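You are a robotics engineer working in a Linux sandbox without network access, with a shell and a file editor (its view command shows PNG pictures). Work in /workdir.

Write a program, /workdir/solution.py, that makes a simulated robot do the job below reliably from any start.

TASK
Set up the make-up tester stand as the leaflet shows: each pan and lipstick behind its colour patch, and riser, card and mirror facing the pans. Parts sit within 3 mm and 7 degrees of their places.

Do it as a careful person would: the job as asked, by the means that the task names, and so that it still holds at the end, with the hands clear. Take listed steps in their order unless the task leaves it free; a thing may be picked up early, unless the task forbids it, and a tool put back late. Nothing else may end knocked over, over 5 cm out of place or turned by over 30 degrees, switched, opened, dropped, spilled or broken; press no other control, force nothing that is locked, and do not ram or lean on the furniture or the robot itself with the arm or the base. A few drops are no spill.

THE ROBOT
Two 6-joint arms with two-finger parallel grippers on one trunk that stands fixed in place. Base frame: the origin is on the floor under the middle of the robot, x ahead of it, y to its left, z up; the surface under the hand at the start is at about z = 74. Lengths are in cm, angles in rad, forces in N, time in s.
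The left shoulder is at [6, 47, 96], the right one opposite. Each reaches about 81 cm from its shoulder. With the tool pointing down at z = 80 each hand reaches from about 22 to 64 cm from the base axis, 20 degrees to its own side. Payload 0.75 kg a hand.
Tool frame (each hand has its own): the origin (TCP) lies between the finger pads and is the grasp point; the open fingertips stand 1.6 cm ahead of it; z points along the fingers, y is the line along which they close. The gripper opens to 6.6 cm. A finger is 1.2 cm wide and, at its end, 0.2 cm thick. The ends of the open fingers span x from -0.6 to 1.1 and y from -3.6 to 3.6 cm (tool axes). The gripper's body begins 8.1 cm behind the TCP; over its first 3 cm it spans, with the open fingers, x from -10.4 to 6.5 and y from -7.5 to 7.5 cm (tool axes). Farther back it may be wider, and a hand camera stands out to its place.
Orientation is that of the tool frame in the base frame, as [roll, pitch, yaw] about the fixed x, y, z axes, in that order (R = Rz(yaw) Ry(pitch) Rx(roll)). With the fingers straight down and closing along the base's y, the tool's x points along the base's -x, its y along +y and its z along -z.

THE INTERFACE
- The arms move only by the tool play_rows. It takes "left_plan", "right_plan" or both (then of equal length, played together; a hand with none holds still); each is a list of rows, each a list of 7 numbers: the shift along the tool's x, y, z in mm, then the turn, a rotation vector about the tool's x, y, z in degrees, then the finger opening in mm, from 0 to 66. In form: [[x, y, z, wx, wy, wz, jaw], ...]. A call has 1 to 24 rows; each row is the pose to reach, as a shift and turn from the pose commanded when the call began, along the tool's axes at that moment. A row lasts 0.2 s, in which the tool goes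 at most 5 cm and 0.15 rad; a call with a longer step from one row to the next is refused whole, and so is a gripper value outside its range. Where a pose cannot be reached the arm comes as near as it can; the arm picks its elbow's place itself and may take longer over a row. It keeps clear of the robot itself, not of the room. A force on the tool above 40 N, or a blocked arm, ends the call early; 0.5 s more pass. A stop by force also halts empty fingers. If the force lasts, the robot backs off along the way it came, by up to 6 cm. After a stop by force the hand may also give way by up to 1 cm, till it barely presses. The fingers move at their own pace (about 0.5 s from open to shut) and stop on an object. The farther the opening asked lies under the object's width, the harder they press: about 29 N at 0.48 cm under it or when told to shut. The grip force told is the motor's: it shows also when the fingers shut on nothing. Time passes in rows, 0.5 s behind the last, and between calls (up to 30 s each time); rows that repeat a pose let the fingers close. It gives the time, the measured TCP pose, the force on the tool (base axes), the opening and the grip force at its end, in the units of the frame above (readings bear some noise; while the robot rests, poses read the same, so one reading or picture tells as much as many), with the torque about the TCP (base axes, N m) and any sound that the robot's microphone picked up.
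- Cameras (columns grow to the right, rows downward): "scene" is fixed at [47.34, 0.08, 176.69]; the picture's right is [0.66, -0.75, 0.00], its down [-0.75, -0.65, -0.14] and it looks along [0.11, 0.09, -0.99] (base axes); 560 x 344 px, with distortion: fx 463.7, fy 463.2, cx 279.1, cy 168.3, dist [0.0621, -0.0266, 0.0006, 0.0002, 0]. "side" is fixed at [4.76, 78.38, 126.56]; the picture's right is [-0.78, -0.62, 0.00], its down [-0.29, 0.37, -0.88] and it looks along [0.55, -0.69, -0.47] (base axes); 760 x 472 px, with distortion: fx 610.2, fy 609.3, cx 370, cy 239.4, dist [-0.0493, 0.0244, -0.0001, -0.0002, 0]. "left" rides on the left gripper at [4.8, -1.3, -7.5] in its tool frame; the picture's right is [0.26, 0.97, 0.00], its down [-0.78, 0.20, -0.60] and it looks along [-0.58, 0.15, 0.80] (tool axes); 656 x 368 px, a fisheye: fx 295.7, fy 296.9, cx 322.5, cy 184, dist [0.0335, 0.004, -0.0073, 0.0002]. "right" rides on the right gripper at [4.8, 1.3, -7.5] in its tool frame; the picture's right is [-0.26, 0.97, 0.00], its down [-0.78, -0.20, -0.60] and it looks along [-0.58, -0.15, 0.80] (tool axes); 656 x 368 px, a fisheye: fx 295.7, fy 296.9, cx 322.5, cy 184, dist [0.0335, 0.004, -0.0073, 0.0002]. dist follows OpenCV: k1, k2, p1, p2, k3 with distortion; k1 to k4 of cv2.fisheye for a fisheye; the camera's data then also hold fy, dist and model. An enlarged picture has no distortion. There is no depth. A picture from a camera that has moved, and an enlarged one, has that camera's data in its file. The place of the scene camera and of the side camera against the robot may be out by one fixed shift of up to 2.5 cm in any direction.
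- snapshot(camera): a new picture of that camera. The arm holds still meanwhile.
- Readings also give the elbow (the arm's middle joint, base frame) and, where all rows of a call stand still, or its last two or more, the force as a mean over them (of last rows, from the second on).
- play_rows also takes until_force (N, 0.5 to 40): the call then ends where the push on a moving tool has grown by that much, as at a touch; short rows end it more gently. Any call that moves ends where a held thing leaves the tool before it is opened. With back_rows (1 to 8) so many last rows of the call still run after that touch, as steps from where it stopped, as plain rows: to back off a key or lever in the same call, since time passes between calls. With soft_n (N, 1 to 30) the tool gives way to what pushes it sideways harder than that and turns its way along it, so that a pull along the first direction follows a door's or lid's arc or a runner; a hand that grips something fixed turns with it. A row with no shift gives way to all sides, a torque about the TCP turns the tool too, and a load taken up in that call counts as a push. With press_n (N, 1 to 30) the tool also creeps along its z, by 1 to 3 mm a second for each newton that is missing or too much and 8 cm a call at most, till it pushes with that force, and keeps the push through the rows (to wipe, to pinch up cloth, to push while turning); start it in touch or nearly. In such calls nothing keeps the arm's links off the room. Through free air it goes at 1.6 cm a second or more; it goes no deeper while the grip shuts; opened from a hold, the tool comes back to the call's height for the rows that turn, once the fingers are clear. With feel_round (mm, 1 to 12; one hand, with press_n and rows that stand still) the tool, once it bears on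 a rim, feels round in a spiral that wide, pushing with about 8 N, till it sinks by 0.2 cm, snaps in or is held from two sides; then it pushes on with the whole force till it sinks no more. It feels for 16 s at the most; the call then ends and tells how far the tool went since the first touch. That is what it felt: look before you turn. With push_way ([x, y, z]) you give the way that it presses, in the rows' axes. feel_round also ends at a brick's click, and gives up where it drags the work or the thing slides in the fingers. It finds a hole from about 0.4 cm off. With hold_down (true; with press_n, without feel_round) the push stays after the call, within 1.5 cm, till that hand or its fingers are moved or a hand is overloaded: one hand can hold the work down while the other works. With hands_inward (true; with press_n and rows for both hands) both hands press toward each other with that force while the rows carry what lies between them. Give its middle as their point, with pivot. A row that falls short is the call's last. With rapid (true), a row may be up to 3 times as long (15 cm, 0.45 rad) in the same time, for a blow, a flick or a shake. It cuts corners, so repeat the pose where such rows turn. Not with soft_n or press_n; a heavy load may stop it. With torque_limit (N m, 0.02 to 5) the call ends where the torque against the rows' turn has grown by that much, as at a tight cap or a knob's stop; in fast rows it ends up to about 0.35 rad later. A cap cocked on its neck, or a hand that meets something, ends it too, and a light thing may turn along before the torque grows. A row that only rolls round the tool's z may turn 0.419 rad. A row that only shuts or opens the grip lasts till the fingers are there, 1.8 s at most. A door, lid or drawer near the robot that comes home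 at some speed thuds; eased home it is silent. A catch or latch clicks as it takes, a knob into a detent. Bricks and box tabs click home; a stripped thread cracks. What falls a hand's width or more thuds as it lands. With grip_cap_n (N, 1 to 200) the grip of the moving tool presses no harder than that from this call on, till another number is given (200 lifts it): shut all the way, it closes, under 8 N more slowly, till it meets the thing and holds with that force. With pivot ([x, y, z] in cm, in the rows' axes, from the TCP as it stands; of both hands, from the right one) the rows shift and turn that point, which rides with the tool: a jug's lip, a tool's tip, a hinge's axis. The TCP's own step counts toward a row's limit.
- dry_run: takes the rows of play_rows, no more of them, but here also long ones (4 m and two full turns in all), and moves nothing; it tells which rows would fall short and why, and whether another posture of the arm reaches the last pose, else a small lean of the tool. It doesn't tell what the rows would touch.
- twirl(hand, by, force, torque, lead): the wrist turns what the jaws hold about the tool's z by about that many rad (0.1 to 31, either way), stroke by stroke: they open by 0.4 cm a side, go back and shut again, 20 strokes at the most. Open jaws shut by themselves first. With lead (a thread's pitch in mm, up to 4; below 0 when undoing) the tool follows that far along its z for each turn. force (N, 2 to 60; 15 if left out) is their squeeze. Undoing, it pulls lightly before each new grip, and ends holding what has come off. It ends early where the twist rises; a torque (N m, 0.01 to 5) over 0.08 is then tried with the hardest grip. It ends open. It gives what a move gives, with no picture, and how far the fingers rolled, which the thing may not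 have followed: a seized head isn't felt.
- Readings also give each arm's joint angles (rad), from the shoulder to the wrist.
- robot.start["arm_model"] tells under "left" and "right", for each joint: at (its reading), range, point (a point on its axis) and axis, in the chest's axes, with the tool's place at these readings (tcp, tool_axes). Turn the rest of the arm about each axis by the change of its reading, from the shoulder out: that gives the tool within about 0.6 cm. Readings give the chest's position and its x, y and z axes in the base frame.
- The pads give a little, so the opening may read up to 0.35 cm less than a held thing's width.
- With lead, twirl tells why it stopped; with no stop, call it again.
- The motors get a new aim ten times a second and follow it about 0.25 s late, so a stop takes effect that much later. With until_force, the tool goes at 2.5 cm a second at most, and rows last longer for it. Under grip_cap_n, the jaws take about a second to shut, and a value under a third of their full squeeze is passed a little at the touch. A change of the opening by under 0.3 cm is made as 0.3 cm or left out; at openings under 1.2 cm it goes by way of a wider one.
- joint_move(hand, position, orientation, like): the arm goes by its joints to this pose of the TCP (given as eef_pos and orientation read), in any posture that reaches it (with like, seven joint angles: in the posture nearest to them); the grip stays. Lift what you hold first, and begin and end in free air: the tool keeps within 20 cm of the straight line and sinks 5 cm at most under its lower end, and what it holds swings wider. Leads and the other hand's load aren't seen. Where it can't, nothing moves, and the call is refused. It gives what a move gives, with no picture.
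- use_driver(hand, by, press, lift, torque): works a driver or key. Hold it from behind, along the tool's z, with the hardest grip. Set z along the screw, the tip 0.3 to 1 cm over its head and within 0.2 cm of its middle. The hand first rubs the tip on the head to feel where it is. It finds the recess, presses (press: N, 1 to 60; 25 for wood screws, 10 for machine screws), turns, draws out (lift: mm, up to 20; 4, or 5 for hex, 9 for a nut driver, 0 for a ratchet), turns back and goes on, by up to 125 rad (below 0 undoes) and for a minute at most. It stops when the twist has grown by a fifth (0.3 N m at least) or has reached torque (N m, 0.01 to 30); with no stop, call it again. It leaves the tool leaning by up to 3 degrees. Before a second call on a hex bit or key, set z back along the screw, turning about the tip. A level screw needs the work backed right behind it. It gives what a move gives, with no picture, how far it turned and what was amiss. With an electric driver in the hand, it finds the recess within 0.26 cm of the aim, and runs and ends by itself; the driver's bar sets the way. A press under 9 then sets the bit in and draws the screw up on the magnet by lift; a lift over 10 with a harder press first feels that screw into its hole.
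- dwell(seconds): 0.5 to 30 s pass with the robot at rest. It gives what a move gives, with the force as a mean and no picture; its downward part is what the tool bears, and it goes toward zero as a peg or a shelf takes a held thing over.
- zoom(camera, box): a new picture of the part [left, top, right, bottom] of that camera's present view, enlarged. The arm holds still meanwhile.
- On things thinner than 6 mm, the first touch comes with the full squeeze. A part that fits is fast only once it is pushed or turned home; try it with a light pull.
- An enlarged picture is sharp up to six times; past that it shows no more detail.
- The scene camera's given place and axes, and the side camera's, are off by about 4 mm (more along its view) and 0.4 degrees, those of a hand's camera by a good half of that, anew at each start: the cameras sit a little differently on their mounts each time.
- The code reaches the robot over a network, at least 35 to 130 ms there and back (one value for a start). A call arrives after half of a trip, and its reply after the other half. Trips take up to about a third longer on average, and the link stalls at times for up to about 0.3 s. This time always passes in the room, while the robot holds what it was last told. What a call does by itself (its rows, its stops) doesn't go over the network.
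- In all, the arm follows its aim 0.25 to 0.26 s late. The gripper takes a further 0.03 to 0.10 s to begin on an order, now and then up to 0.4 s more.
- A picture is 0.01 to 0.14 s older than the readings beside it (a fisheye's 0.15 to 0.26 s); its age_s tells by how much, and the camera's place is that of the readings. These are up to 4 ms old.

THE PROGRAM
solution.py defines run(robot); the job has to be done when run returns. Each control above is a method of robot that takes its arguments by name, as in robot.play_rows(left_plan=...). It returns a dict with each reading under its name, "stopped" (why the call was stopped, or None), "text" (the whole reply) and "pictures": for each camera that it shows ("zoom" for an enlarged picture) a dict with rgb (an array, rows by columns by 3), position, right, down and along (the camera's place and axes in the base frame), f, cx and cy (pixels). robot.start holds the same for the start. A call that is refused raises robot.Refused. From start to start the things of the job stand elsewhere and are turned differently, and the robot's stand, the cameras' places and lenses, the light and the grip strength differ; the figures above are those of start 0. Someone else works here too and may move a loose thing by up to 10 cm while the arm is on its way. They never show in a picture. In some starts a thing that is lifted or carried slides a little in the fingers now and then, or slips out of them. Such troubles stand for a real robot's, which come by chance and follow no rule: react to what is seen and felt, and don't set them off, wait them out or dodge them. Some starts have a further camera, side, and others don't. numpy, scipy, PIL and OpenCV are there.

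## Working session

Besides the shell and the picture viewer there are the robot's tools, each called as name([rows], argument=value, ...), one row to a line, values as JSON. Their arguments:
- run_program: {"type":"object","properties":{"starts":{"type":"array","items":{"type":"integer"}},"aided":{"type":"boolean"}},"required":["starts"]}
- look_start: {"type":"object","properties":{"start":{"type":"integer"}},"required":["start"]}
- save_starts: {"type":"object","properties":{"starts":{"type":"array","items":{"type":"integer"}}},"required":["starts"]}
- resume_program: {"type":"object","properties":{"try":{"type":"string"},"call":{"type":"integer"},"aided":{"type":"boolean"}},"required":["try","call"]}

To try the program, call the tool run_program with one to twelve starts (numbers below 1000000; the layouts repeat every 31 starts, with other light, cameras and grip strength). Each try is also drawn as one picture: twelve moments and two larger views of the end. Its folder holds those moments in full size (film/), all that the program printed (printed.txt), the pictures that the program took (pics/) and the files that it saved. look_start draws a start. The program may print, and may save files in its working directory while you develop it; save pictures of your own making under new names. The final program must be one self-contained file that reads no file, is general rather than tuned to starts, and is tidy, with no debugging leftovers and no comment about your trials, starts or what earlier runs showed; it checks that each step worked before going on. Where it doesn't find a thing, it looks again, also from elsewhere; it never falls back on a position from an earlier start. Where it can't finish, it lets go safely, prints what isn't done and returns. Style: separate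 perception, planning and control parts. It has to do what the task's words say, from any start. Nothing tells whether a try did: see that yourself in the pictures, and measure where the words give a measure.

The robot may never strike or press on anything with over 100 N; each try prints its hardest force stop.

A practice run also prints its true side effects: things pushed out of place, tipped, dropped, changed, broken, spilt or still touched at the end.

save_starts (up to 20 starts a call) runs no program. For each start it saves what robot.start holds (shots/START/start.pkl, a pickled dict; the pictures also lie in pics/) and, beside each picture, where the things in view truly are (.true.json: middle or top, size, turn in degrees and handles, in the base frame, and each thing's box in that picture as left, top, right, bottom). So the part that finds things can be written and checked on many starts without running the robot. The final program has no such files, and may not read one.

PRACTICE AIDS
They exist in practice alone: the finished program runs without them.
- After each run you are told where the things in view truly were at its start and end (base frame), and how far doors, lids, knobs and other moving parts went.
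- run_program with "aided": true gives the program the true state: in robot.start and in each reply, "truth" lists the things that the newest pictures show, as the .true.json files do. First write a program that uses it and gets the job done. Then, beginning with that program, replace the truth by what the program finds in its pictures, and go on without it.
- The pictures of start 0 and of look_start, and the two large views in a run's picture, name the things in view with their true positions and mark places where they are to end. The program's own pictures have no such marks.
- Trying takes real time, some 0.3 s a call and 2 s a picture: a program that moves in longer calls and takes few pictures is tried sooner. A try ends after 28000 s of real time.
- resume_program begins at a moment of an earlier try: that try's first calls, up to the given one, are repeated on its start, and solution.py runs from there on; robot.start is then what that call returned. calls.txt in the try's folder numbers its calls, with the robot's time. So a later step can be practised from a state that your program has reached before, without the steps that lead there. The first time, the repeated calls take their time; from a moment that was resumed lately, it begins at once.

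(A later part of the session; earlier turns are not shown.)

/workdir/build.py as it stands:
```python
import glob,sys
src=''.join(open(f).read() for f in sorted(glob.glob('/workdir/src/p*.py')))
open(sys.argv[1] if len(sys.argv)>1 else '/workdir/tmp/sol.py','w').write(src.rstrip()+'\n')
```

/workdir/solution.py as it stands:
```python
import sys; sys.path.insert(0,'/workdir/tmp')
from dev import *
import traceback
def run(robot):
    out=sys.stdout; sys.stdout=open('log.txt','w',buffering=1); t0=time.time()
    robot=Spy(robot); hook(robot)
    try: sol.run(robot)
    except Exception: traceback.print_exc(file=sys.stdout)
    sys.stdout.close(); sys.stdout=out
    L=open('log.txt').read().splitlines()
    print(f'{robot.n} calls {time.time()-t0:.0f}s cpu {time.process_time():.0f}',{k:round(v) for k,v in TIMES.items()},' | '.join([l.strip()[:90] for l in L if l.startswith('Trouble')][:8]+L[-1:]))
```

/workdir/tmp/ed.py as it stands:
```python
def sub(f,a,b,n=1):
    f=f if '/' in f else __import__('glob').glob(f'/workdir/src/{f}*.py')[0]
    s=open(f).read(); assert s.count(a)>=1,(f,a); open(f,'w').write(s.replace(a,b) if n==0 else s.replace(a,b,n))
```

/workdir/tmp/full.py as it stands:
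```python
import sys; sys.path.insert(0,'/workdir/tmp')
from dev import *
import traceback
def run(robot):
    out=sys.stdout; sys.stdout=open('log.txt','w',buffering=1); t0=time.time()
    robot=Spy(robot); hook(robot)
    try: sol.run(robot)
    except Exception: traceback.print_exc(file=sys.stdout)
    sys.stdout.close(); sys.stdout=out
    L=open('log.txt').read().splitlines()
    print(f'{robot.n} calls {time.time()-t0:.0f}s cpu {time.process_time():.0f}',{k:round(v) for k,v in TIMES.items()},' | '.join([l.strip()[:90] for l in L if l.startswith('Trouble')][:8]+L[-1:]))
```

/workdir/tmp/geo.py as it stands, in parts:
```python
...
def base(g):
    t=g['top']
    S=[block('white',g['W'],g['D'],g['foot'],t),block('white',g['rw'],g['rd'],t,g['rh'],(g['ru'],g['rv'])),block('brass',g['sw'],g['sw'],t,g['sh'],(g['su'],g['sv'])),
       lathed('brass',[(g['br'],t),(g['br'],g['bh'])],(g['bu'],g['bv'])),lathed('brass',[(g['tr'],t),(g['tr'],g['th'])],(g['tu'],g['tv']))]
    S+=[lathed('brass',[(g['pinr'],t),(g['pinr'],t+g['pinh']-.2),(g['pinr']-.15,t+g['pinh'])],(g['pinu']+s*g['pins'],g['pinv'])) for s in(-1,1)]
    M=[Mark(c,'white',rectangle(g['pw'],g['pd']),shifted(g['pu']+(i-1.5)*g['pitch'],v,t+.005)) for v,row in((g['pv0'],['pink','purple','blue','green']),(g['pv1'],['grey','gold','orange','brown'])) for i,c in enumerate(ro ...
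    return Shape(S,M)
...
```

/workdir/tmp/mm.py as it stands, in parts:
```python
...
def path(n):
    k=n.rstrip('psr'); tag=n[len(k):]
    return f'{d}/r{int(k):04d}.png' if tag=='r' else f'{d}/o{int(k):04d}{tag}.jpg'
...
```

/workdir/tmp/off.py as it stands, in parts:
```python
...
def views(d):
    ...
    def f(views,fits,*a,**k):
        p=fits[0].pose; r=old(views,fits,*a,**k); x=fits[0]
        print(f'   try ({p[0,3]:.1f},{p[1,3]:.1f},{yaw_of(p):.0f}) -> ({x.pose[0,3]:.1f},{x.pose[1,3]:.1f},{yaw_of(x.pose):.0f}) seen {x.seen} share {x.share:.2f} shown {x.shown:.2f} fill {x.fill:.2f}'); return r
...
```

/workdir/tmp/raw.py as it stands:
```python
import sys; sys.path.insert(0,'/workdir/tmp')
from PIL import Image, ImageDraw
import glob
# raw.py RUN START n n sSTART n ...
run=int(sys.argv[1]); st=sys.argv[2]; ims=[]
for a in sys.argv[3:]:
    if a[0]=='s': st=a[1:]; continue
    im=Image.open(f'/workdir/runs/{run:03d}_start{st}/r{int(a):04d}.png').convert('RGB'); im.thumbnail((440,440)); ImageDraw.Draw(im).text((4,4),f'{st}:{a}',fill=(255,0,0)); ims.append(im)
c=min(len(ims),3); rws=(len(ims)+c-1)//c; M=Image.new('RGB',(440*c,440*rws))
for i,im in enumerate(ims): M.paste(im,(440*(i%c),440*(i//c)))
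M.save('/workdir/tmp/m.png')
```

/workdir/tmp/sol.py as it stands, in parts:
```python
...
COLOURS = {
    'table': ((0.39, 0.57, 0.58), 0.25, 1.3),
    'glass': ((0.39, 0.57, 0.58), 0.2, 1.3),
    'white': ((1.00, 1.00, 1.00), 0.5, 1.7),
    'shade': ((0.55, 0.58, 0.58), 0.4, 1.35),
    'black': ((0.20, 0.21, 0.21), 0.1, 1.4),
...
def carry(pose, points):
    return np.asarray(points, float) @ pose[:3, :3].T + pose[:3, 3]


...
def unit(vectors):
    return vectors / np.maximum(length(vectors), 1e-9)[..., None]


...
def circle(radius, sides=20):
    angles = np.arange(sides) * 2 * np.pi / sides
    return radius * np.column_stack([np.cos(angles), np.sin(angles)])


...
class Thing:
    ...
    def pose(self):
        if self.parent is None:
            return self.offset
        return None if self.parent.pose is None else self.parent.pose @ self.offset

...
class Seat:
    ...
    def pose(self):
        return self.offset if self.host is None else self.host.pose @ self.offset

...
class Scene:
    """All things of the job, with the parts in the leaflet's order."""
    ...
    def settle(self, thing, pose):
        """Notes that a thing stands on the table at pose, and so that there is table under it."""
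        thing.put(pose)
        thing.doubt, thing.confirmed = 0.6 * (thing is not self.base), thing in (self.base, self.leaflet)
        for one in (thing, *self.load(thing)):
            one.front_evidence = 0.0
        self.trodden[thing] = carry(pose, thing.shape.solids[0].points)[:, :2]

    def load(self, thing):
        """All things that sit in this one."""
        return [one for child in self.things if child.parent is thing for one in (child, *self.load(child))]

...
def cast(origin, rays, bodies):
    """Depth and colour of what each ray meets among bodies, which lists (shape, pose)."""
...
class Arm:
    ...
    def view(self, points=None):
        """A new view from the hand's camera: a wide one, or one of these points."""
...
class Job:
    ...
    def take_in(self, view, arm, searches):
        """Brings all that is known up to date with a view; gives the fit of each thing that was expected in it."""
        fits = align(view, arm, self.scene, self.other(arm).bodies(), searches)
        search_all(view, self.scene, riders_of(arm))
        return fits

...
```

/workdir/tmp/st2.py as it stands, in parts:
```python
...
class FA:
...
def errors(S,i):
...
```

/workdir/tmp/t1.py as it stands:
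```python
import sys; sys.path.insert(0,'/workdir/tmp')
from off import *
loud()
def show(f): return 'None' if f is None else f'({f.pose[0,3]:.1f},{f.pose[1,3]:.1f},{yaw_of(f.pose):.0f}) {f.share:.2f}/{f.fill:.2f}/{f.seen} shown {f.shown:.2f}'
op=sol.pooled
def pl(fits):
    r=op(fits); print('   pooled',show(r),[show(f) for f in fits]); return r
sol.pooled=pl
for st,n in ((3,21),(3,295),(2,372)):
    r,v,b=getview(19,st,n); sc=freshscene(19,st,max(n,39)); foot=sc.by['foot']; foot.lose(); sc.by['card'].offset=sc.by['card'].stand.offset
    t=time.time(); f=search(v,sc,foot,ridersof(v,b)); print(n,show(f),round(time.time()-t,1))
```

```bash
cd /workdir; cat > tmp/e3.py <<'EOF'
import sys; sys.path.insert(0,'/workdir/tmp')
from ed import sub
sub('p35',"""    far_eye = -60 * view.pose[:3, :3] @ unit(np.r_[view.size / 2 - view.centre, view.focal]) + (0, 0, 30)
    colours = np.array([cast(far_eye, unit(carry(frame, fillers) - far_eye), [(shape, frame @ rest)])[1] for frame in frames])
""","""    sides = np.column_stack([circle(0.7, 8), np.full(8, 0.7)])
    colours = np.array([cast(80 * side, unit(fillers - 80 * side), [(shape, rest)])[1] for side in sides])
    commonest = np.array([[np.bincount(row).argmax()] for row in colours])
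""")
sub('p35',"""    for frame, expected in zip(frames, colours):
        toward = unit(eye - places) @ frame[:3, :3]
""","""    for frame in frames:
        toward = unit(eye - places) @ frame[:3, :3]
        side = np.argmax(toward @ sides.T, axis=1)
""")
sub('p35',"np.bincount(expected).argmax())\n        scores","commonest[side])\n        scores")
sub('p35',"carry(frame, fillers), expected)","carry(frame, fillers), colours[side])")
sub('p30',"for one in set(np.ravel(colour)) - self.mapped:","for one in set(np.flatnonzero(np.bincount(np.ravel(colour) % len(COLOURS)))) - self.mapped:")
EOF
python3 tmp/e3.py; python3 build.py; python3 tmp/t1.py | cut -c1-190 | grep -v "try" 
cat > tmp/st3.py <<'EOF'
# offline replay of the survey looks of a full run: st3.py RUN
from st2 import *
def one(d):
    i=int(d.split('start')[1]); fs=sorted(glob.glob(d+'/job*.pkl'),key=lambda f:int(f.split('job')[-1][:-4]))
    if not fs: return ''
    old=pickle.load(open(fs[0],'rb')).scene; out=[]; last=int(fs[0].split('job')[-1][:-4]); t=time.time()
    S=Scene(); S.settle(S.base,old.base.pose); S.settle(S.leaflet,old.leaflet.pose)
    job=types.SimpleNamespace(scene=S,other=lambda a:types.SimpleNamespace(bodies=lambda:[]))
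    for k,(r,v,b) in enumerate(views(d)):
        if r['n']>last: break
        sol.Job.take_in(job,v,FA(r,b),(14,8,4,3))
        if k>=1: out.append(f"{i} {r['n']} "+errors(S,i))
        if k>=3 and not S.missing: break
    return '\n'.join(out[:1]+out[-1:])+f' {time.time()-t:.0f}s'
if __name__=='__main__':
    print('\n'.join(mp.Pool(2).map(one,sorted(glob.glob('/workdir/runs/%03d_*'%int(sys.argv[1]))))))
EOF
cd tmp; python3 st3.py 19
```

```text
21 None 1.4
   pooled (65.5,-15.0,-122) 0.87/0.99/580.0 shown 0.86 ['(65.5,-15.0,-122) 0.82/0.98/103 shown 0.60', '(65.5,-15.0,-122) 0.88/0.99/477 shown 1.00']
   pooled (65.5,-15.0,-122) 0.87/0.99/580.0 shown 0.86 ['(65.5,-15.0,-122) 0.82/0.98/103 shown 0.60', '(65.5,-15.0,-122) 0.88/0.99/477 shown 1.00']
295 (65.5,-15.0,-122) 0.87/0.99/580.0 shown 0.86 1.9
   pooled (67.9,-35.2,1) 0.63/0.77/130.0 shown 0.79 ['(67.9,-35.2,1) 0.67/0.64/123 shown 0.97', '(67.9,-35.2,1) 0.00/0.86/7 shown 0.70']
   pooled (67.8,-35.2,1) 0.62/0.76/129.0 shown 0.79 ['(67.8,-35.2,1) 0.66/0.61/122 shown 0.97', '(67.8,-35.2,1) 0.00/0.87/7 shown 0.69']
372 (67.9,-35.2,1) 0.63/0.77/130.0 shown 0.79 1.2
2 13 holder:-- foot:-- purpleP:-- pinkP:-- riser:0.1cm/-179 riser e0.0 purpleL:-- roseL:--
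2 21 riser:0.1cm/180 riser e0.0 [card 68.3,-15.7,-82 e0.0] purpleL:0.2cm/-10 [mirror 49.3,-19.2,-93 e0.0] 28s
22 13 holder:-- foot:-- riser:0.2cm/180 riser e0.0 purpleL:-- orangeL:--
22 21 riser:0.3cm/179 riser e0.0 [card 69.4,-17.9,-65 e0.0] [mirror 56.2,-19.0,-103 e0.0] 25s

3 13 holder:-- foot:-- greyP:-- riser e0.0 purpleL:--
3 39 riser e0.0 [card 64.4,-16.3,-121 e0.0] [mirror 55.4,-18.4,-82 e0.0] 50s
4 13 holder:-- greyP:0.2cm/17 riser e0.0 [card 69.3,-15.2,-112 e0.0] purpleL:-- roseL:--
4 21 riser e0.0 [card 69.7,-15.5,-106 e0.0] [mirror 56.8,-18.1,-84 e0.0] 27s
7 17 foot:-- riser e0.0 purpleL:-- orangeL:-- roseL:-- redL:-- [mirror 52.8,-18.1,-84 e0.0]
7 28 riser e0.0 [card 61.2,-17.4,-98 e0.0] [mirror 52.8,-18.2,-84 e0.0] 21s
```

```bash
cd /workdir; cp tmp/full.py solution.py; python3 -c "
import sys; sys.path.insert(0,'tmp'); import sol; s=sol.Scene(); print(len(s.things))"; rm -rf runs/01[0-6]_*/pics
```

```text
21
```

run_program(starts=[2,3,25,36,39,40,41,42,44,45,46,47])

```text
start 2: the program ran to its end; ended at 1046 s after 538 calls; force stops 0; side effects: none; picture: runs/020_start2/film.png
truly, at the start (base frame, cm): white tester base middle [48.7, 12.1, 76.1], turned -88.0 degrees; black lipstick riser middle [34.7, 14.2, 75.4], turned -88.0 degrees; blue eyeshadow pan middle [36.6, 27.7, 74.7], turned -113.0 degrees; grey eyeshadow pan middle [36.2, 35.2, 74.7], turned -123.0 degrees; brown eyeshadow pan middle [42.4, 32.4, 74.7], turned -72.0 degrees; pink eyeshadow pan middle [57.1, 44.5, 74.7], turned -53.0 degrees; orange eyeshadow pan middle [52.0, 29.0, 74.7], turned -113.0 degrees; green eyeshadow pan middle [49.3, 34.3, 74.7], turned -110.0 degrees; gold eyeshadow pan middle [57.1, 30.4, 74.7], turned -104.0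 degrees; purple eyeshadow pan middle [49.0, 42.5, 74.7], turned -102.0 degrees; orange tester lipstick middle [35.9, -0.9, 77.7], turned -44.0 degrees; purple tester lipstick middle [35.1, -12.2, 77.7], turned -87.0 degrees; red tester lipstick middle [38.6, -5.8, 77.7], turned -123.0 degrees; pink tester lipstick middle [42.5, -15.4, 77.7], turned -108.0 degrees; big blusher brush middle [49.9, -9.1, 80.9], turned -93.0 degrees; slim eyeshadow brush middle [49.6, -13.5, 80.7], turned -93.0 degrees
truly, at the end (base frame, cm): white tester base middle [48.7, 12.1, 76.1], turned -88.0 degrees; black lipstick riser middle [52.1, 15.7, 77.0], turned -88.0 degrees; blue eyeshadow pan middle [47.6, 13.5, 75.8], turned 92.0 degrees; grey eyeshadow pan middle [42.8, 21.3, 75.8], turned -88.0 degrees; brown eyeshadow pan middle [43.3, 9.3, 75.8], turned -88.0 degrees; pink eyeshadow pan middle [47.3, 21.5, 75.8], turned -178.0 degrees; orange eyeshadow pan middle [43.1, 13.4, 75.8], turned -177.0 degrees; green eyeshadow pan middle [47.7, 9.5, 75.8], turned 2.0 degrees; gold eyeshadow pan middle [43.0, 17.4, 75.8], turned -177.0 degrees; purple eyeshadow pan middle [47.4, 17.5, 75.8], turned 92.0 degrees; orange tester lipstick middle [52.2, 13.7, 80.6], turned 2.0 degrees; purple tester lipstick middle [52.3, 9.7, 80.6], turned 2.0 degrees; red tester lipstick middle [51.9, 21.7, 80.6], turned -88.0 degrees; pink tester lipstick middle [52.1, 17.7, 80.6], turned 2.0 degrees; big blusher brush middle [44.2, 5.1, 82.1], turned -16.0 degrees; slim eyeshadow brush middle [46.9, 1.7, 81.9], turned -15.0 degrees
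538 calls 1737s cpu 248 {'zoom': 438, 'nzoom': 186, 'play_rows': 652, 'nplay_rows': 352} All parts are in place.

start 3: the program ran to its end; ended at 1158 s after 594 calls; force stops 0; side effects: none; picture: runs/020_start3/film.png
truly, at the start (base frame, cm): white tester base middle [53.6, 15.1, 76.1], turned -90.0 degrees; black lipstick riser middle [39.8, 11.7, 75.4], turned 104.0 degrees; blue eyeshadow pan middle [40.0, 31.4, 74.7], turned -53.0 degrees; grey eyeshadow pan middle [55.6, 44.3, 74.7], turned -87.0 degrees; brown eyeshadow pan middle [48.4, 31.3, 74.7], turned -134.0 degrees; pink eyeshadow pan middle [42.7, 37.9, 74.7], turned -63.0 degrees; orange eyeshadow pan middle [55.3, 31.9, 74.7], turned -111.0 degrees; green eyeshadow pan middle [49.4, 40.7, 74.7], turned 121.0 degrees; gold eyeshadow pan middle [61.3, 32.6, 74.7], turned -79.0 degrees; purple eyeshadow pan middle [62.1, 39.3, 74.7], turned -81.0 degrees; orange tester lipstick middle [40.9, -1.1, 77.7], turned -61.0 degrees; purple tester lipstick middle [43.1, -6.2, 77.7], turned -108.0 degrees; red tester lipstick middle [52.5, -0.7, 77.7], turned -96.0 degrees; pink tester lipstick middle [44.9, -2.0, 77.7], turned -89.0 degrees; big blusher brush middle [54.1, -8.3, 80.9], turned -83.0 degrees; slim eyeshadow brush middle [54.7, -12.7, 80.7], turned -83.0 degrees
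truly, at the end (base frame, cm): white tester base middle [53.6, 15.0, 76.1], turned -90.0 degrees; black lipstick riser middle [57.1, 18.5, 77.0], turned -90.0 degrees; blue eyeshadow pan middle [52.5, 16.6, 75.8], turned 180.0 degrees; grey eyeshadow pan middle [48.0, 24.6, 75.8], turned 180.0 degrees; brown eyeshadow pan middle [48.0, 12.5, 75.8], turned 180.0 degrees; pink eyeshadow pan middle [52.6, 24.5, 75.8], turned -90.0 degrees; orange eyeshadow pan middle [48.0, 16.5, 75.8], turned 180.0 degrees; green eyeshadow pan middle [52.5, 12.6, 75.8], turned 0.0 degrees; gold eyeshadow pan middle [48.0, 20.6, 75.8], turned 180.0 degrees; purple eyeshadow pan middle [52.5, 20.6, 75.8], turned 180.0 degrees; orange tester lipstick middle [57.1, 16.6, 80.6], turned 0.0 degrees; purple tester lipstick middle [57.1, 12.6, 80.6], turned 0.0 degrees; red tester lipstick middle [57.2, 24.6, 80.6], turned -90.0 degrees; pink tester lipstick middle [57.1, 20.6, 80.6], turned -1.0 degrees; big blusher brush middle [48.8, 8.3, 82.1], turned -36.0 degrees; slim eyeshadow brush middle [51.3, 4.7, 81.9], turned -90.0 degrees
594 calls 1867s cpu 271 {'zoom': 351, 'nzoom': 206, 'play_rows': 832, 'nplay_rows': 388} Trouble: the card is not where it was. | All parts are in place.

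start 25: the program ran to its end; ended at 1451 s after 602 calls; force stops 0; side effects: none; picture: runs/020_start25/film.png
truly, at the start (base frame, cm): white tester base middle [49.5, 12.2, 76.1], turned 92.0 degrees; black lipstick riser middle [36.9, 9.1, 75.4], turned -90.0 degrees; blue eyeshadow pan middle [36.4, 26.3, 74.7], turned -84.0 degrees; grey eyeshadow pan middle [34.8, 35.8, 74.7], turned 114.0 degrees; brown eyeshadow pan middle [44.3, 30.5, 74.7], turned -63.0 degrees; pink eyeshadow pan middle [54.6, 43.6, 74.7], turned -108.0 degrees; orange eyeshadow pan middle [50.1, 32.7, 74.7], turned 43.0 degrees; green eyeshadow pan middle [44.5, 42.0, 74.7], turned -73.0 degrees; gold eyeshadow pan middle [57.0, 31.1, 74.7], turned -104.0 degrees; purple eyeshadow pan middle [63.7, 39.2, 74.7], turned -74.0 degrees; orange tester lipstick middle [37.5, -6.1, 77.7], turned -87.0 degrees; purple tester lipstick middle [47.6, -4.5, 77.7], turned -89.0 degrees; red tester lipstick middle [43.5, -4.4, 77.7], turned -81.0 degrees; pink tester lipstick middle [38.0, -14.1, 77.7], turned -56.0 degrees; big blusher brush middle [51.5, -9.4, 80.9], turned -91.0 degrees; slim eyeshadow brush middle [51.4, -13.9, 80.7], turned -91.0 degrees
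truly, at the end (base frame, cm): white tester base middle [49.5, 12.3, 76.1], turned 92.0 degrees; black lipstick riser middle [46.1, 8.7, 77.0], turned 91.0 degrees; blue eyeshadow pan middle [50.6, 10.8, 75.8], turned 92.0 degrees; grey eyeshadow pan middle [55.4, 3.0, 75.8], turned 2.0 degrees; brown eyeshadow pan middle [55.0, 14.9, 75.8], turned 92.0 degrees; pink eyeshadow pan middle [50.9, 2.8, 75.8], turned 92.0 degrees; orange eyeshadow pan middle [55.2, 11.0, 75.8], turned -88.0 degrees; green eyeshadow pan middle [50.5, 14.8, 75.8], turned -178.0 degrees; gold eyeshadow pan middle [55.3, 6.9, 75.8], turned -88.0 degrees; purple eyeshadow pan middle [50.8, 6.8, 75.8], turned -88.0 degrees; orange tester lipstick middle [46.1, 10.7, 80.6], turned -179.0 degrees; purple tester lipstick middle [46.0, 14.6, 80.6], turned -178.0 degrees; red tester lipstick middle [46.2, 2.6, 80.6], turned 1.0 degrees; pink tester lipstick middle [38.0, -14.1, 77.7], turned -56.0 degrees; big blusher brush middle [54.1, 19.2, 82.1], turned -139.0 degrees; slim eyeshadow brush middle [51.4, 22.6, 81.9], turned -71.0 degrees
602 calls 2192s cpu 479 {'zoom': 364, 'nzoom': 196, 'play_rows': 891, 'nplay_rows': 406} Trouble: no way was found for the rose lipstick. | Trouble: no way was found for the rose lipstick. | Trouble: no way was found for the rose lipstick. | Trouble: no way was found for the rose lipstick. | Trouble: no way was found for the rose lipstick. | Trouble: no way was found for the rose lipstick. | Trouble: no way was found for the rose lipstick. | Trouble: no way was found for the rose lipstick. | Not in place: rose lipstick, mirror.

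start 36: the program ran to its end; ended at 1043 s after 523 calls; force stops 0; side effects: none; picture: runs/020_start36/film.png
truly, at the start (base frame, cm): white tester base middle [50.4, 16.5, 76.1], turned -97.0 degrees; black lipstick riser middle [35.9, 23.3, 75.4], turned -79.0 degrees; blue eyeshadow pan middle [35.7, 36.8, 74.7], turned 139.0 degrees; grey eyeshadow pan middle [46.4, 50.1, 74.7], turned -101.0 degrees; brown eyeshadow pan middle [45.7, 32.7, 74.7], turned -75.0 degrees; pink eyeshadow pan middle [52.8, 47.8, 74.7], turned 13.0 degrees; orange eyeshadow pan middle [52.7, 32.9, 74.7], turned -96.0 degrees; green eyeshadow pan middle [46.4, 40.7, 74.7], turned -70.0 degrees; gold eyeshadow pan middle [52.4, 38.3, 74.7], turned -90.0 degrees; purple eyeshadow pan middle [58.2, 39.4, 74.7], turned -69.0 degrees; orange tester lipstick middle [33.7, 0.6, 77.7], turned -105.0 degrees; purple tester lipstick middle [46.6, -10.8, 77.7], turned -141.0 degrees; red tester lipstick middle [39.3, -1.5, 77.7], turned -96.0 degrees; pink tester lipstick middle [38.4, -5.8, 77.7], turned -70.0 degrees; big blusher brush middle [52.2, -1.7, 80.9], turned -83.0 degrees; slim eyeshadow brush middle [52.8, -6.2, 80.7], turned -83.0 degrees
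truly, at the end (base frame, cm): white tester base middle [50.4, 16.5, 76.1], turned -97.0 degrees; black lipstick riser middle [54.3, 19.6, 77.0], turned -97.0 degrees; blue eyeshadow pan middle [49.5, 18.1, 75.8], turned 173.0 degrees; grey eyeshadow pan middle [46.0, 26.6, 75.8], turned -97.0 degrees; brown eyeshadow pan middle [44.6, 14.7, 75.8], turned 173.0 degrees; pink eyeshadow pan middle [50.4, 26.1, 75.8], turned 173.0 degrees; orange eyeshadow pan middle [45.1, 18.7, 75.8], turned 174.0 degrees; green eyeshadow pan middle [49.0, 14.2, 75.8], turned -7.0 degrees; gold eyeshadow pan middle [45.5, 22.7, 75.8], turned 83.0 degrees; purple eyeshadow pan middle [50.0, 22.1, 75.8], turned 174.0 degrees; orange tester lipstick middle [54.1, 17.6, 80.6], turned -7.0 degrees; purple tester lipstick middle [53.6, 13.6, 80.6], turned -6.0 degrees; red tester lipstick middle [55.0, 25.6, 80.6], turned -7.0 degrees; pink tester lipstick middle [54.6, 21.5, 80.6], turned -7.0 degrees; big blusher brush middle [44.9, 10.4, 82.1], turned -129.0 degrees; slim eyeshadow brush middle [47.0, 6.6, 81.9], turned -25.0 degrees
523 calls 1712s cpu 244 {'zoom': 324, 'nzoom': 179, 'play_rows': 739, 'nplay_rows': 344} Trouble: the mirror has slid in the fingers. | All parts are in place.

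start 39: the program ran to its end; ended at 1166 s after 575 calls; force stops 0; side effects: none; picture: runs/020_start39/film.png
truly, at the start (base frame, cm): white tester base middle [55.6, 11.2, 76.1], turned -95.0 degrees; black lipstick riser middle [40.8, 13.4, 75.4], turned -73.0 degrees; blue eyeshadow pan middle [41.8, 31.9, 74.7], turned -68.0 degrees; grey eyeshadow pan middle [40.8, 37.2, 74.7], turned -114.0 degrees; brown eyeshadow pan middle [50.4, 28.7, 74.7], turned -91.0 degrees; pink eyeshadow pan middle [46.0, 40.1, 74.7], turned -117.0 degrees; orange eyeshadow pan middle [48.9, 34.5, 74.7], turned -98.0 degrees; green eyeshadow pan middle [51.4, 40.8, 74.7], turned -108.0 degrees; gold eyeshadow pan middle [55.9, 33.4, 74.7], turned -91.0 degrees; purple eyeshadow pan middle [60.1, 42.6, 74.7], turned -119.0 degrees; orange tester lipstick middle [39.0, 1.0, 77.7], turned -65.0 degrees; purple tester lipstick middle [39.3, -7.2, 77.7], turned -132.0 degrees; red tester lipstick middle [50.1, -7.0, 77.7], turned 34.0 degrees; pink tester lipstick middle [48.4, -14.9, 77.7], turned -115.0 degrees; big blusher brush middle [58.6, -8.4, 80.9], turned -98.0 degrees; slim eyeshadow brush middle [58.0, -12.9, 80.7], turned -98.0 degrees
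truly, at the end (base frame, cm): white tester base middle [55.5, 11.3, 76.1], turned -95.0 degrees; black lipstick riser middle [59.3, 14.5, 77.0], turned -95.0 degrees; blue eyeshadow pan middle [54.5, 12.9, 75.8], turned 85.0 degrees; grey eyeshadow pan middle [50.7, 21.3, 75.8], turned -95.0 degrees; brown eyeshadow pan middle [49.7, 9.3, 75.8], turned -95.0 degrees; pink eyeshadow pan middle [55.2, 20.9, 75.8], turned -95.0 degrees; orange eyeshadow pan middle [50.0, 13.3, 75.8], turned -95.0 degrees; green eyeshadow pan middle [54.2, 8.9, 75.8], turned -5.0 degrees; gold eyeshadow pan middle [50.3, 17.3, 75.8], turned 85.0 degrees; purple eyeshadow pan middle [54.8, 16.9, 75.8], turned 176.0 degrees; orange tester lipstick middle [59.1, 12.5, 80.6], turned -7.0 degrees; purple tester lipstick middle [58.8, 8.5, 80.6], turned -95.0 degrees; red tester lipstick middle [59.8, 20.5, 80.6], turned 85.0 degrees; pink tester lipstick middle [59.5, 16.5, 80.6], turned 85.0 degrees; big blusher brush middle [50.1, 5.0, 82.1], turned -77.0 degrees; slim eyeshadow brush middle [52.4, 1.3, 81.9], turned -131.0 degrees
575 calls 1916s cpu 316 {'zoom': 360, 'nzoom': 198, 'play_rows': 792, 'nplay_rows': 377} Trouble: the riser or its place was not found. | Trouble: the card has slid in the fingers. | All parts are in place.

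start 40: the program ran to its end; ended at 57 s after 16 calls; force stops 0; side effects: none; picture: runs/020_start40/film.png
truly, at the start (base frame, cm): white tester base middle [56.8, 13.0, 76.1], turned -91.0 degrees; black lipstick riser middle [41.2, 16.1, 75.4], turned -72.0 degrees; blue eyeshadow pan middle [39.8, 32.4, 74.7], turned -93.0 degrees; grey eyeshadow pan middle [51.5, 45.5, 74.7], turned -96.0 degrees; brown eyeshadow pan middle [45.3, 29.6, 74.7], turned -71.0 degrees; pink eyeshadow pan middle [40.1, 38.7, 74.7], turned -64.0 degrees; orange eyeshadow pan middle [51.4, 29.3, 74.7], turned -116.0 degrees; green eyeshadow pan middle [57.1, 32.8, 74.7], turned -76.0 degrees; gold eyeshadow pan middle [62.6, 29.8, 74.7], turned -85.0 degrees; purple eyeshadow pan middle [60.2, 43.4, 74.7], turned -176.0 degrees; orange tester lipstick middle [41.8, 0.9, 77.7], turned 14.0 degrees; purple tester lipstick middle [41.9, -13.7, 77.7], turned 34.0 degrees; red tester lipstick middle [62.2, -7.2, 77.7], turned -111.0 degrees; pink tester lipstick middle [50.4, -11.6, 77.7], turned -88.0 degrees; big blusher brush middle [56.4, -9.8, 80.9], turned -89.0 degrees; slim eyeshadow brush middle [56.5, -14.3, 80.7], turned -89.0 degrees
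truly, at the end (base frame, cm): white tester base middle [56.8, 13.0, 76.1], turned -91.0 degrees; black lipstick riser middle [41.2, 16.1, 75.4], turned -72.0 degrees; blue eyeshadow pan middle [39.8, 32.4, 74.7], turned -93.0 degrees; grey eyeshadow pan middle [51.5, 45.5, 74.7], turned -96.0 degrees; brown eyeshadow pan middle [45.3, 29.6, 74.7], turned -71.0 degrees; pink eyeshadow pan middle [40.1, 38.7, 74.7], turned -64.0 degrees; orange eyeshadow pan middle [51.4, 29.3, 74.7], turned -116.0 degrees; green eyeshadow pan middle [57.1, 32.8, 74.7], turned -76.0 degrees; gold eyeshadow pan middle [62.6, 29.8, 74.7], turned -85.0 degrees; purple eyeshadow pan middle [60.2, 43.4, 74.7], turned -176.0 degrees; orange tester lipstick middle [41.8, 0.9, 77.7], turned 14.0 degrees; purple tester lipstick middle [41.9, -13.7, 77.7], turned 34.0 degrees; red tester lipstick middle [62.2, -7.2, 77.7], turned -111.0 degrees; pink tester lipstick middle [50.4, -11.6, 77.7], turned -88.0 degrees; big blusher brush middle [56.4, -9.8, 80.9], turned -89.0 degrees; slim eyeshadow brush middle [56.5, -14.3, 80.7], turned -89.0 degrees
16 calls 127s cpu 31 {'zoom': 9, 'nzoom': 7, 'play_rows': 23, 'nplay_rows': 9} Not in place: green pan, blue pan, purple pan, pink pan, brown pan, orange pan, gold pan, grey pan, riser, card, purple lipstick, orange lipstick, rose lipstick, red lipstick, mirror, big brush, slim brush.

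start 41: the program ran to its end; ended at 917 s after 472 calls; force stops 0; side effects: none; picture: runs/020_start41/film.png
truly, at the start (base frame, cm): white tester base middle [53.6, 12.9, 76.1], turned -93.0 degrees; black lipstick riser middle [39.1, 15.4, 75.4], turned -88.0 degrees; blue eyeshadow pan middle [39.7, 27.0, 74.7], turned -115.0 degrees; grey eyeshadow pan middle [42.8, 38.7, 74.7], turned -101.0 degrees; brown eyeshadow pan middle [50.9, 28.8, 74.7], turned -70.0 degrees; pink eyeshadow pan middle [59.1, 43.3, 74.7], turned -107.0 degrees; orange eyeshadow pan middle [44.9, 30.5, 74.7], turned -73.0 degrees; green eyeshadow pan middle [51.4, 40.1, 74.7], turned -110.0 degrees; gold eyeshadow pan middle [57.9, 36.4, 74.7], turned -78.0 degrees; purple eyeshadow pan middle [57.5, 30.8, 74.7], turned -119.0 degrees; orange tester lipstick middle [42.1, -2.0, 77.7], turned -84.0 degrees; purple tester lipstick middle [38.3, -8.3, 77.7], turned -94.0 degrees; red tester lipstick middle [39.4, 3.2, 77.7], turned 59.0 degrees; pink tester lipstick middle [47.3, -6.7, 77.7], turned -115.0 degrees; big blusher brush middle [53.5, -5.9, 80.9], turned -91.0 degrees; slim eyeshadow brush middle [53.4, -10.3, 80.7], turned -91.0 degrees
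truly, at the end (base frame, cm): white tester base middle [53.5, 12.9, 76.1], turned -93.0 degrees; black lipstick riser middle [57.2, 16.2, 77.0], turned -93.0 degrees; blue eyeshadow pan middle [52.5, 14.5, 75.8], turned 88.0 degrees; grey eyeshadow pan middle [48.4, 22.6, 75.8], turned 87.0 degrees; brown eyeshadow pan middle [47.8, 10.6, 75.8], turned -3.0 degrees; pink eyeshadow pan middle [52.9, 22.5, 75.8], turned 177.0 degrees; orange eyeshadow pan middle [48.0, 14.6, 75.8], turned 177.0 degrees; green eyeshadow pan middle [52.3, 10.5, 75.8], turned 177.0 degrees; gold eyeshadow pan middle [48.2, 18.6, 75.8], turned 177.0 degrees; purple eyeshadow pan middle [52.7, 18.4, 75.8], turned 177.0 degrees; orange tester lipstick middle [57.1, 14.2, 80.6], turned -93.0 degrees; purple tester lipstick middle [56.9, 10.3, 80.6], turned -3.0 degrees; red tester lipstick middle [57.5, 22.2, 80.6], turned 87.0 degrees; pink tester lipstick middle [57.3, 18.2, 80.6], turned -92.0 degrees; big blusher brush middle [48.5, 6.4, 82.1], turned -74.0 degrees; slim eyeshadow brush middle [50.7, 2.6, 81.9], turned -112.0 degrees
472 calls 1568s cpu 223 {'zoom': 344, 'nzoom': 172, 'play_rows': 645, 'nplay_rows': 300} Trouble: the gold pan is not where it was. | Trouble: the card has slid in the fingers. | All parts are in place.

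start 42: the program ran to its end; ended at 1365 s after 773 calls; force stops 0; side effects: none; picture: runs/020_start42/film.png
truly, at the start (base frame, cm): white tester base middle [49.8, 12.5, 76.1], turned -99.0 degrees; black lipstick riser middle [34.6, 14.5, 75.4], turned -83.0 degrees; blue eyeshadow pan middle [34.1, 30.2, 74.7], turned -82.0 degrees; grey eyeshadow pan middle [35.3, 38.5, 74.7], turned -86.0 degrees; brown eyeshadow pan middle [45.7, 32.6, 74.7], turned -51.0 degrees; pink eyeshadow pan middle [53.4, 43.3, 74.7], turned -62.0 degrees; orange eyeshadow pan middle [53.2, 30.3, 74.7], turned -95.0 degrees; green eyeshadow pan middle [38.8, 30.0, 74.7], turned -90.0 degrees; gold eyeshadow pan middle [58.8, 29.3, 74.7], turned -91.0 degrees; purple eyeshadow pan middle [58.0, 36.2, 74.7], turned -108.0 degrees; orange tester lipstick middle [36.1, 3.0, 77.7], turned -112.0 degrees; purple tester lipstick middle [35.5, -8.2, 77.7], turned -125.0 degrees; red tester lipstick middle [40.0, -8.4, 77.7], turned -97.0 degrees; pink tester lipstick middle [34.1, -1.8, 77.7], turned 154.0 degrees; big blusher brush middle [53.7, -9.5, 80.9], turned -107.0 degrees; slim eyeshadow brush middle [52.3, -13.8, 80.7], turned -107.0 degrees
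truly, at the end (base frame, cm): white tester base middle [49.7, 12.5, 76.1], turned -99.0 degrees; black lipstick riser middle [53.7, 15.3, 77.0], turned -99.0 degrees; blue eyeshadow pan middle [48.9, 14.1, 75.8], turned 81.0 degrees; grey eyeshadow pan middle [45.7, 22.8, 75.8], turned 171.0 degrees; brown eyeshadow pan middle [43.8, 10.9, 75.8], turned 171.0 degrees; pink eyeshadow pan middle [50.1, 22.0, 75.8], turned -98.0 degrees; orange eyeshadow pan middle [44.4, 14.9, 75.8], turned 171.0 degrees; green eyeshadow pan middle [48.2, 10.1, 75.8], turned -99.0 degrees; gold eyeshadow pan middle [45.1, 18.8, 75.8], turned 171.0 degrees; purple eyeshadow pan middle [49.5, 18.1, 75.8], turned 171.0 degrees; orange tester lipstick middle [53.4, 13.3, 80.6], turned -10.0 degrees; purple tester lipstick middle [52.8, 9.4, 80.6], turned -100.0 degrees; red tester lipstick middle [54.7, 21.2, 80.6], turned -9.0 degrees; pink tester lipstick middle [54.0, 17.3, 80.6], turned 169.0 degrees; big blusher brush middle [44.0, 6.5, 82.1], turned -80.0 degrees; slim eyeshadow brush middle [45.9, 2.7, 81.9], turned -80.0 degrees
773 calls 2117s cpu 327 {'zoom': 448, 'nzoom': 258, 'play_rows': 936, 'nplay_rows': 515} Trouble: the grey pan did not go in. | Trouble: the card has slid in the fingers. | Trouble: the card did not go in. | Trouble: no way was found for the card. | Trouble: the card has slid in the fingers. | Trouble: the card has slid in the fingers. | Trouble: the mirror is not where it was. | Trouble: the mirror is not where it was. | All parts are in place.

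start 44: the program ran to its end; ended at 2688 s after 1360 calls; force stops 1, the hardest at 40 N; side effects: none; picture: runs/020_start44/film.png
truly, at the start (base frame, cm): white tester base middle [51.6, 15.3, 76.1], turned -91.0 degrees; black lipstick riser middle [38.4, 17.5, 75.4], turned -80.0 degrees; blue eyeshadow pan middle [34.5, 32.3, 74.7], turned -95.0 degrees; grey eyeshadow pan middle [36.4, 42.7, 74.7], turned -107.0 degrees; brown eyeshadow pan middle [39.9, 33.2, 74.7], turned -63.0 degrees; pink eyeshadow pan middle [41.7, 42.5, 74.7], turned -100.0 degrees; orange eyeshadow pan middle [46.4, 32.6, 74.7], turned -123.0 degrees; green eyeshadow pan middle [46.9, 40.6, 74.7], turned -72.0 degrees; gold eyeshadow pan middle [55.1, 30.9, 74.7], turned -87.0 degrees; purple eyeshadow pan middle [57.5, 35.8, 74.7], turned -86.0 degrees; orange tester lipstick middle [36.4, -1.6, 77.7], turned -113.0 degrees; purple tester lipstick middle [38.1, -8.5, 77.7], turned 152.0 degrees; red tester lipstick middle [42.3, -4.9, 77.7], turned -84.0 degrees; pink tester lipstick middle [37.6, -13.3, 77.7], turned 93.0 degrees; big blusher brush middle [49.5, -8.8, 80.9], turned -92.0 degrees; slim eyeshadow brush middle [49.3, -13.3, 80.7], turned -92.0 degrees
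truly, at the end (base frame, cm): white tester base middle [52.7, 15.5, 76.1], turned -93.0 degrees; black lipstick riser middle [56.3, 18.9, 77.0], turned -93.0 degrees; blue eyeshadow pan middle [51.6, 17.0, 75.8], turned 87.0 degrees; grey eyeshadow pan middle [47.6, 25.3, 75.8], turned 87.0 degrees; brown eyeshadow pan middle [46.9, 13.3, 75.8], turned -3.0 degrees; pink eyeshadow pan middle [52.1, 25.0, 75.8], turned 87.0 degrees; orange eyeshadow pan middle [47.1, 17.3, 75.8], turned -93.0 degrees; green eyeshadow pan middle [51.4, 13.1, 75.8], turned -3.0 degrees; gold eyeshadow pan middle [47.4, 21.3, 75.8], turned -93.0 degrees; purple eyeshadow pan middle [51.9, 21.0, 75.8], turned -93.0 degrees; orange tester lipstick middle [56.2, 16.9, 80.6], turned -93.0 degrees; purple tester lipstick middle [56.0, 12.9, 80.6], turned 177.0 degrees; red tester lipstick middle [38.3, 32.6, 77.7], turned 88.0 degrees; pink tester lipstick middle [55.7, 32.2, 78.0], turned -137.0 degrees; big blusher brush middle [47.5, 9.0, 82.1], turned -38.0 degrees; slim eyeshadow brush middle [49.8, 5.2, 81.9], turned -23.0 degrees
1360 calls 3837s cpu 743 {'zoom': 657, 'nzoom': 418, 'play_rows': 2008, 'nplay_rows': 942} Trouble: the card has slid in the fingers. | Trouble: the left arm was stopped: stopped in row 5 (left hand): the force on the tool pas | Trouble: the card did not go in. | Trouble: no way was found for the card. | Trouble: the card or its place was not found. | Trouble: the card or its place was not found. | Trouble: the card or its place was not found. | Trouble: the card or its place was not found. | Not in place: card, rose lipstick, red lipstick.

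start 45: the program ran to its end; ended at 1104 s after 566 calls; force stops 0; side effects: none; picture: runs/020_start45/film.png
truly, at the start (base frame, cm): white tester base middle [48.9, 19.1, 76.1], turned -92.0 degrees; black lipstick riser middle [35.4, 19.0, 75.4], turned -95.0 degrees; blue eyeshadow pan middle [34.2, 33.6, 74.7], turned -81.0 degrees; grey eyeshadow pan middle [38.4, 47.2, 74.7], turned 50.0 degrees; brown eyeshadow pan middle [46.0, 36.5, 74.7], turned -48.0 degrees; pink eyeshadow pan middle [39.1, 41.2, 74.7], turned -118.0 degrees; orange eyeshadow pan middle [51.4, 35.3, 74.7], turned -102.0 degrees; green eyeshadow pan middle [47.9, 44.0, 74.7], turned -171.0 degrees; gold eyeshadow pan middle [56.7, 37.5, 74.7], turned -108.0 degrees; purple eyeshadow pan middle [57.1, 45.0, 74.7], turned -114.0 degrees; orange tester lipstick middle [37.3, 2.4, 77.7], turned -114.0 degrees; purple tester lipstick middle [41.6, -12.9, 77.7], turned -120.0 degrees; red tester lipstick middle [43.4, 1.4, 77.7], turned -94.0 degrees; pink tester lipstick middle [41.9, -4.1, 77.7], turned -91.0 degrees; big blusher brush middle [50.9, -0.9, 80.9], turned -76.0 degrees; slim eyeshadow brush middle [52.0, -5.3, 80.7], turned -76.0 degrees
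truly, at the end (base frame, cm): white tester base middle [48.9, 19.1, 76.1], turned -92.0 degrees; black lipstick riser middle [52.6, 22.5, 77.0], turned -92.0 degrees; blue eyeshadow pan middle [47.8, 20.7, 75.8], turned 88.0 degrees; grey eyeshadow pan middle [43.8, 28.9, 75.8], turned -92.0 degrees; brown eyeshadow pan middle [43.2, 16.9, 75.8], turned -93.0 degrees; pink eyeshadow pan middle [48.2, 28.6, 75.8], turned 88.0 degrees; orange eyeshadow pan middle [43.4, 20.8, 75.8], turned -92.0 degrees; green eyeshadow pan middle [47.8, 16.7, 75.8], turned 178.0 degrees; gold eyeshadow pan middle [43.5, 24.8, 75.8], turned -2.0 degrees; purple eyeshadow pan middle [48.0, 24.7, 75.8], turned 178.0 degrees; orange tester lipstick middle [52.6, 20.5, 80.6], turned -93.0 degrees; purple tester lipstick middle [52.4, 16.5, 80.6], turned -92.0 degrees; red tester lipstick middle [52.9, 28.4, 80.6], turned -93.0 degrees; pink tester lipstick middle [52.7, 24.4, 80.6], turned -92.0 degrees; big blusher brush middle [43.8, 12.6, 82.1], turned -56.0 degrees; slim eyeshadow brush middle [46.2, 9.1, 81.9], turned -38.0 degrees
566 calls 1789s cpu 241 {'zoom': 357, 'nzoom': 192, 'play_rows': 791, 'nplay_rows': 374} Trouble: the riser has slid in the fingers. | Trouble: the mirror has slid in the fingers. | All parts are in place.

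start 46: the program ran to its end; ended at 1048 s after 526 calls; force stops 0; side effects: none; picture: runs/020_start46/film.png
truly, at the start (base frame, cm): white tester base middle [55.7, 13.5, 76.1], turned -83.0 degrees; black lipstick riser middle [38.7, 15.3, 75.4], turned -91.0 degrees; blue eyeshadow pan middle [41.0, 27.9, 74.7], turned -76.0 degrees; grey eyeshadow pan middle [43.5, 40.2, 74.7], turned -94.0 degrees; brown eyeshadow pan middle [43.9, 33.1, 74.7], turned -77.0 degrees; pink eyeshadow pan middle [48.7, 40.3, 74.7], turned 84.0 degrees; orange eyeshadow pan middle [53.9, 30.8, 74.7], turned 119.0 degrees; green eyeshadow pan middle [55.7, 36.1, 74.7], turned 22.0 degrees; gold eyeshadow pan middle [59.0, 31.4, 74.7], turned -92.0 degrees; purple eyeshadow pan middle [63.5, 34.4, 74.7], turned -87.0 degrees; orange tester lipstick middle [39.3, -1.9, 77.7], turned -82.0 degrees; purple tester lipstick middle [43.0, -13.5, 77.7], turned -104.0 degrees; red tester lipstick middle [43.1, 2.4, 77.7], turned -119.0 degrees; pink tester lipstick middle [44.0, -8.7, 77.7], turned -119.0 degrees; big blusher brush middle [53.7, -5.3, 80.9], turned -73.0 degrees; slim eyeshadow brush middle [55.0, -9.6, 80.7], turned -73.0 degrees
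truly, at the end (base frame, cm): white tester base middle [55.7, 13.5, 76.1], turned -83.0 degrees; black lipstick riser middle [58.8, 17.4, 77.0], turned -83.0 degrees; blue eyeshadow pan middle [54.4, 14.8, 75.8], turned 97.0 degrees; grey eyeshadow pan middle [49.0, 22.3, 75.8], turned 96.0 degrees; brown eyeshadow pan middle [50.4, 10.3, 75.8], turned 97.0 degrees; pink eyeshadow pan middle [53.5, 22.8, 75.8], turned 97.0 degrees; orange eyeshadow pan middle [49.9, 14.4, 75.8], turned 7.0 degrees; green eyeshadow pan middle [54.9, 10.9, 75.8], turned 7.0 degrees; gold eyeshadow pan middle [49.5, 18.3, 75.8], turned -173.0 degrees; purple eyeshadow pan middle [53.9, 18.9, 75.8], turned -173.0 degrees; orange tester lipstick middle [59.0, 15.4, 80.6], turned -83.0 degrees; purple tester lipstick middle [59.4, 11.4, 80.6], turned 97.0 degrees; red tester lipstick middle [58.1, 23.3, 80.6], turned -83.0 degrees; pink tester lipstick middle [58.6, 19.3, 80.6], turned -83.0 degrees; big blusher brush middle [51.7, 6.2, 82.1], turned -30.0 degrees; slim eyeshadow brush middle [54.7, 3.0, 81.9], turned -101.0 degrees
526 calls 1724s cpu 234 {'zoom': 347, 'nzoom': 181, 'play_rows': 741, 'nplay_rows': 345} All parts are in place.

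start 47: the program ran to its end; ended at 975 s after 485 calls; force stops 0; side effects: none; picture: runs/020_start47/film.png
truly, at the start (base frame, cm): white tester base middle [56.2, 11.5, 76.1], turned -88.0 degrees; black lipstick riser middle [41.4, 8.6, 75.4], turned 107.0 degrees; blue eyeshadow pan middle [47.4, 27.4, 74.7], turned -90.0 degrees; grey eyeshadow pan middle [53.4, 44.4, 74.7], turned -69.0 degrees; brown eyeshadow pan middle [53.3, 27.3, 74.7], turned -88.0 degrees; pink eyeshadow pan middle [40.9, 28.3, 74.7], turned -116.0 degrees; orange eyeshadow pan middle [52.5, 33.8, 74.7], turned -92.0 degrees; green eyeshadow pan middle [47.0, 33.6, 74.7], turned -80.0 degrees; gold eyeshadow pan middle [59.2, 32.3, 74.7], turned 123.0 degrees; purple eyeshadow pan middle [62.7, 37.6, 74.7], turned -62.0 degrees; orange tester lipstick middle [43.2, -4.8, 77.7], turned -84.0 degrees; purple tester lipstick middle [42.9, -16.7, 77.7], turned -74.0 degrees; red tester lipstick middle [52.1, -6.5, 77.7], turned -87.0 degrees; pink tester lipstick middle [49.1, -14.5, 77.7], turned -84.0 degrees; big blusher brush middle [57.0, -10.2, 80.9], turned -86.0 degrees; slim eyeshadow brush middle [57.3, -14.7, 80.7], turned -86.0 degrees
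truly, at the end (base frame, cm): white tester base middle [56.2, 11.5, 76.1], turned -88.0 degrees; black lipstick riser middle [59.6, 15.1, 77.0], turned -88.0 degrees; blue eyeshadow pan middle [55.0, 13.0, 75.8], turned -87.0 degrees; grey eyeshadow pan middle [50.2, 20.8, 75.8], turned -88.0 degrees; brown eyeshadow pan middle [50.7, 8.8, 75.8], turned -88.0 degrees; pink eyeshadow pan middle [54.8, 21.0, 75.8], turned 92.0 degrees; orange eyeshadow pan middle [50.5, 12.8, 75.8], turned -87.0 degrees; green eyeshadow pan middle [55.2, 8.9, 75.8], turned 2.0 degrees; gold eyeshadow pan middle [50.4, 16.8, 75.8], turned 92.0 degrees; purple eyeshadow pan middle [54.9, 16.9, 75.8], turned -88.0 degrees; orange tester lipstick middle [59.7, 13.1, 80.6], turned 2.0 degrees; purple tester lipstick middle [59.8, 9.1, 80.6], turned 2.0 degrees; red tester lipstick middle [59.4, 21.1, 80.6], turned 2.0 degrees; pink tester lipstick middle [59.5, 17.1, 80.6], turned 1.0 degrees; big blusher brush middle [51.7, 4.5, 82.1], turned -33.0 degrees; slim eyeshadow brush middle [54.4, 1.1, 81.9], turned -34.0 degrees
485 calls 1618s cpu 234 {'zoom': 399, 'nzoom': 167, 'play_rows': 590, 'nplay_rows': 318} Trouble: no way was found for the mirror. | Trouble: no way was found for the mirror. | Trouble: no way was found for the mirror. | Trouble: no way was found for the mirror. | Trouble: no way was found for the mirror. | Trouble: no way was found for the mirror. | Trouble: no way was found for the mirror. | Trouble: no way was found for the mirror. | Not in place: mirror.
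```

```bash
cd /workdir
cat runs/020_start40/log.txt | cut -c1-150; ls runs/020_start40/*.png; python3 tmp/raw.py 20 40 5 8 12 14 16
```

```text
  look 8 l 0.11cm 0.3d base:0.8/0.9/763 0.3s
  found 8 greenP(57.6,32.7,14) orangeP(51.9,29.1,64) goldP(63.1,29.8,6) 12.9s
Stopped: the base was not found.
Not in place: green pan, blue pan, purple pan, pink pan, brown pan, orange pan, gold pan, grey pan, riser, card, purple lipstick, orange lipstick, ros
runs/020_start40/film.png
runs/020_start40/r0001.png
runs/020_start40/r0002.png
runs/020_start40/r0005.png
runs/020_start40/r0008.png
runs/020_start40/r0012.png
runs/020_start40/r0014.png
runs/020_start40/r0016.png
```

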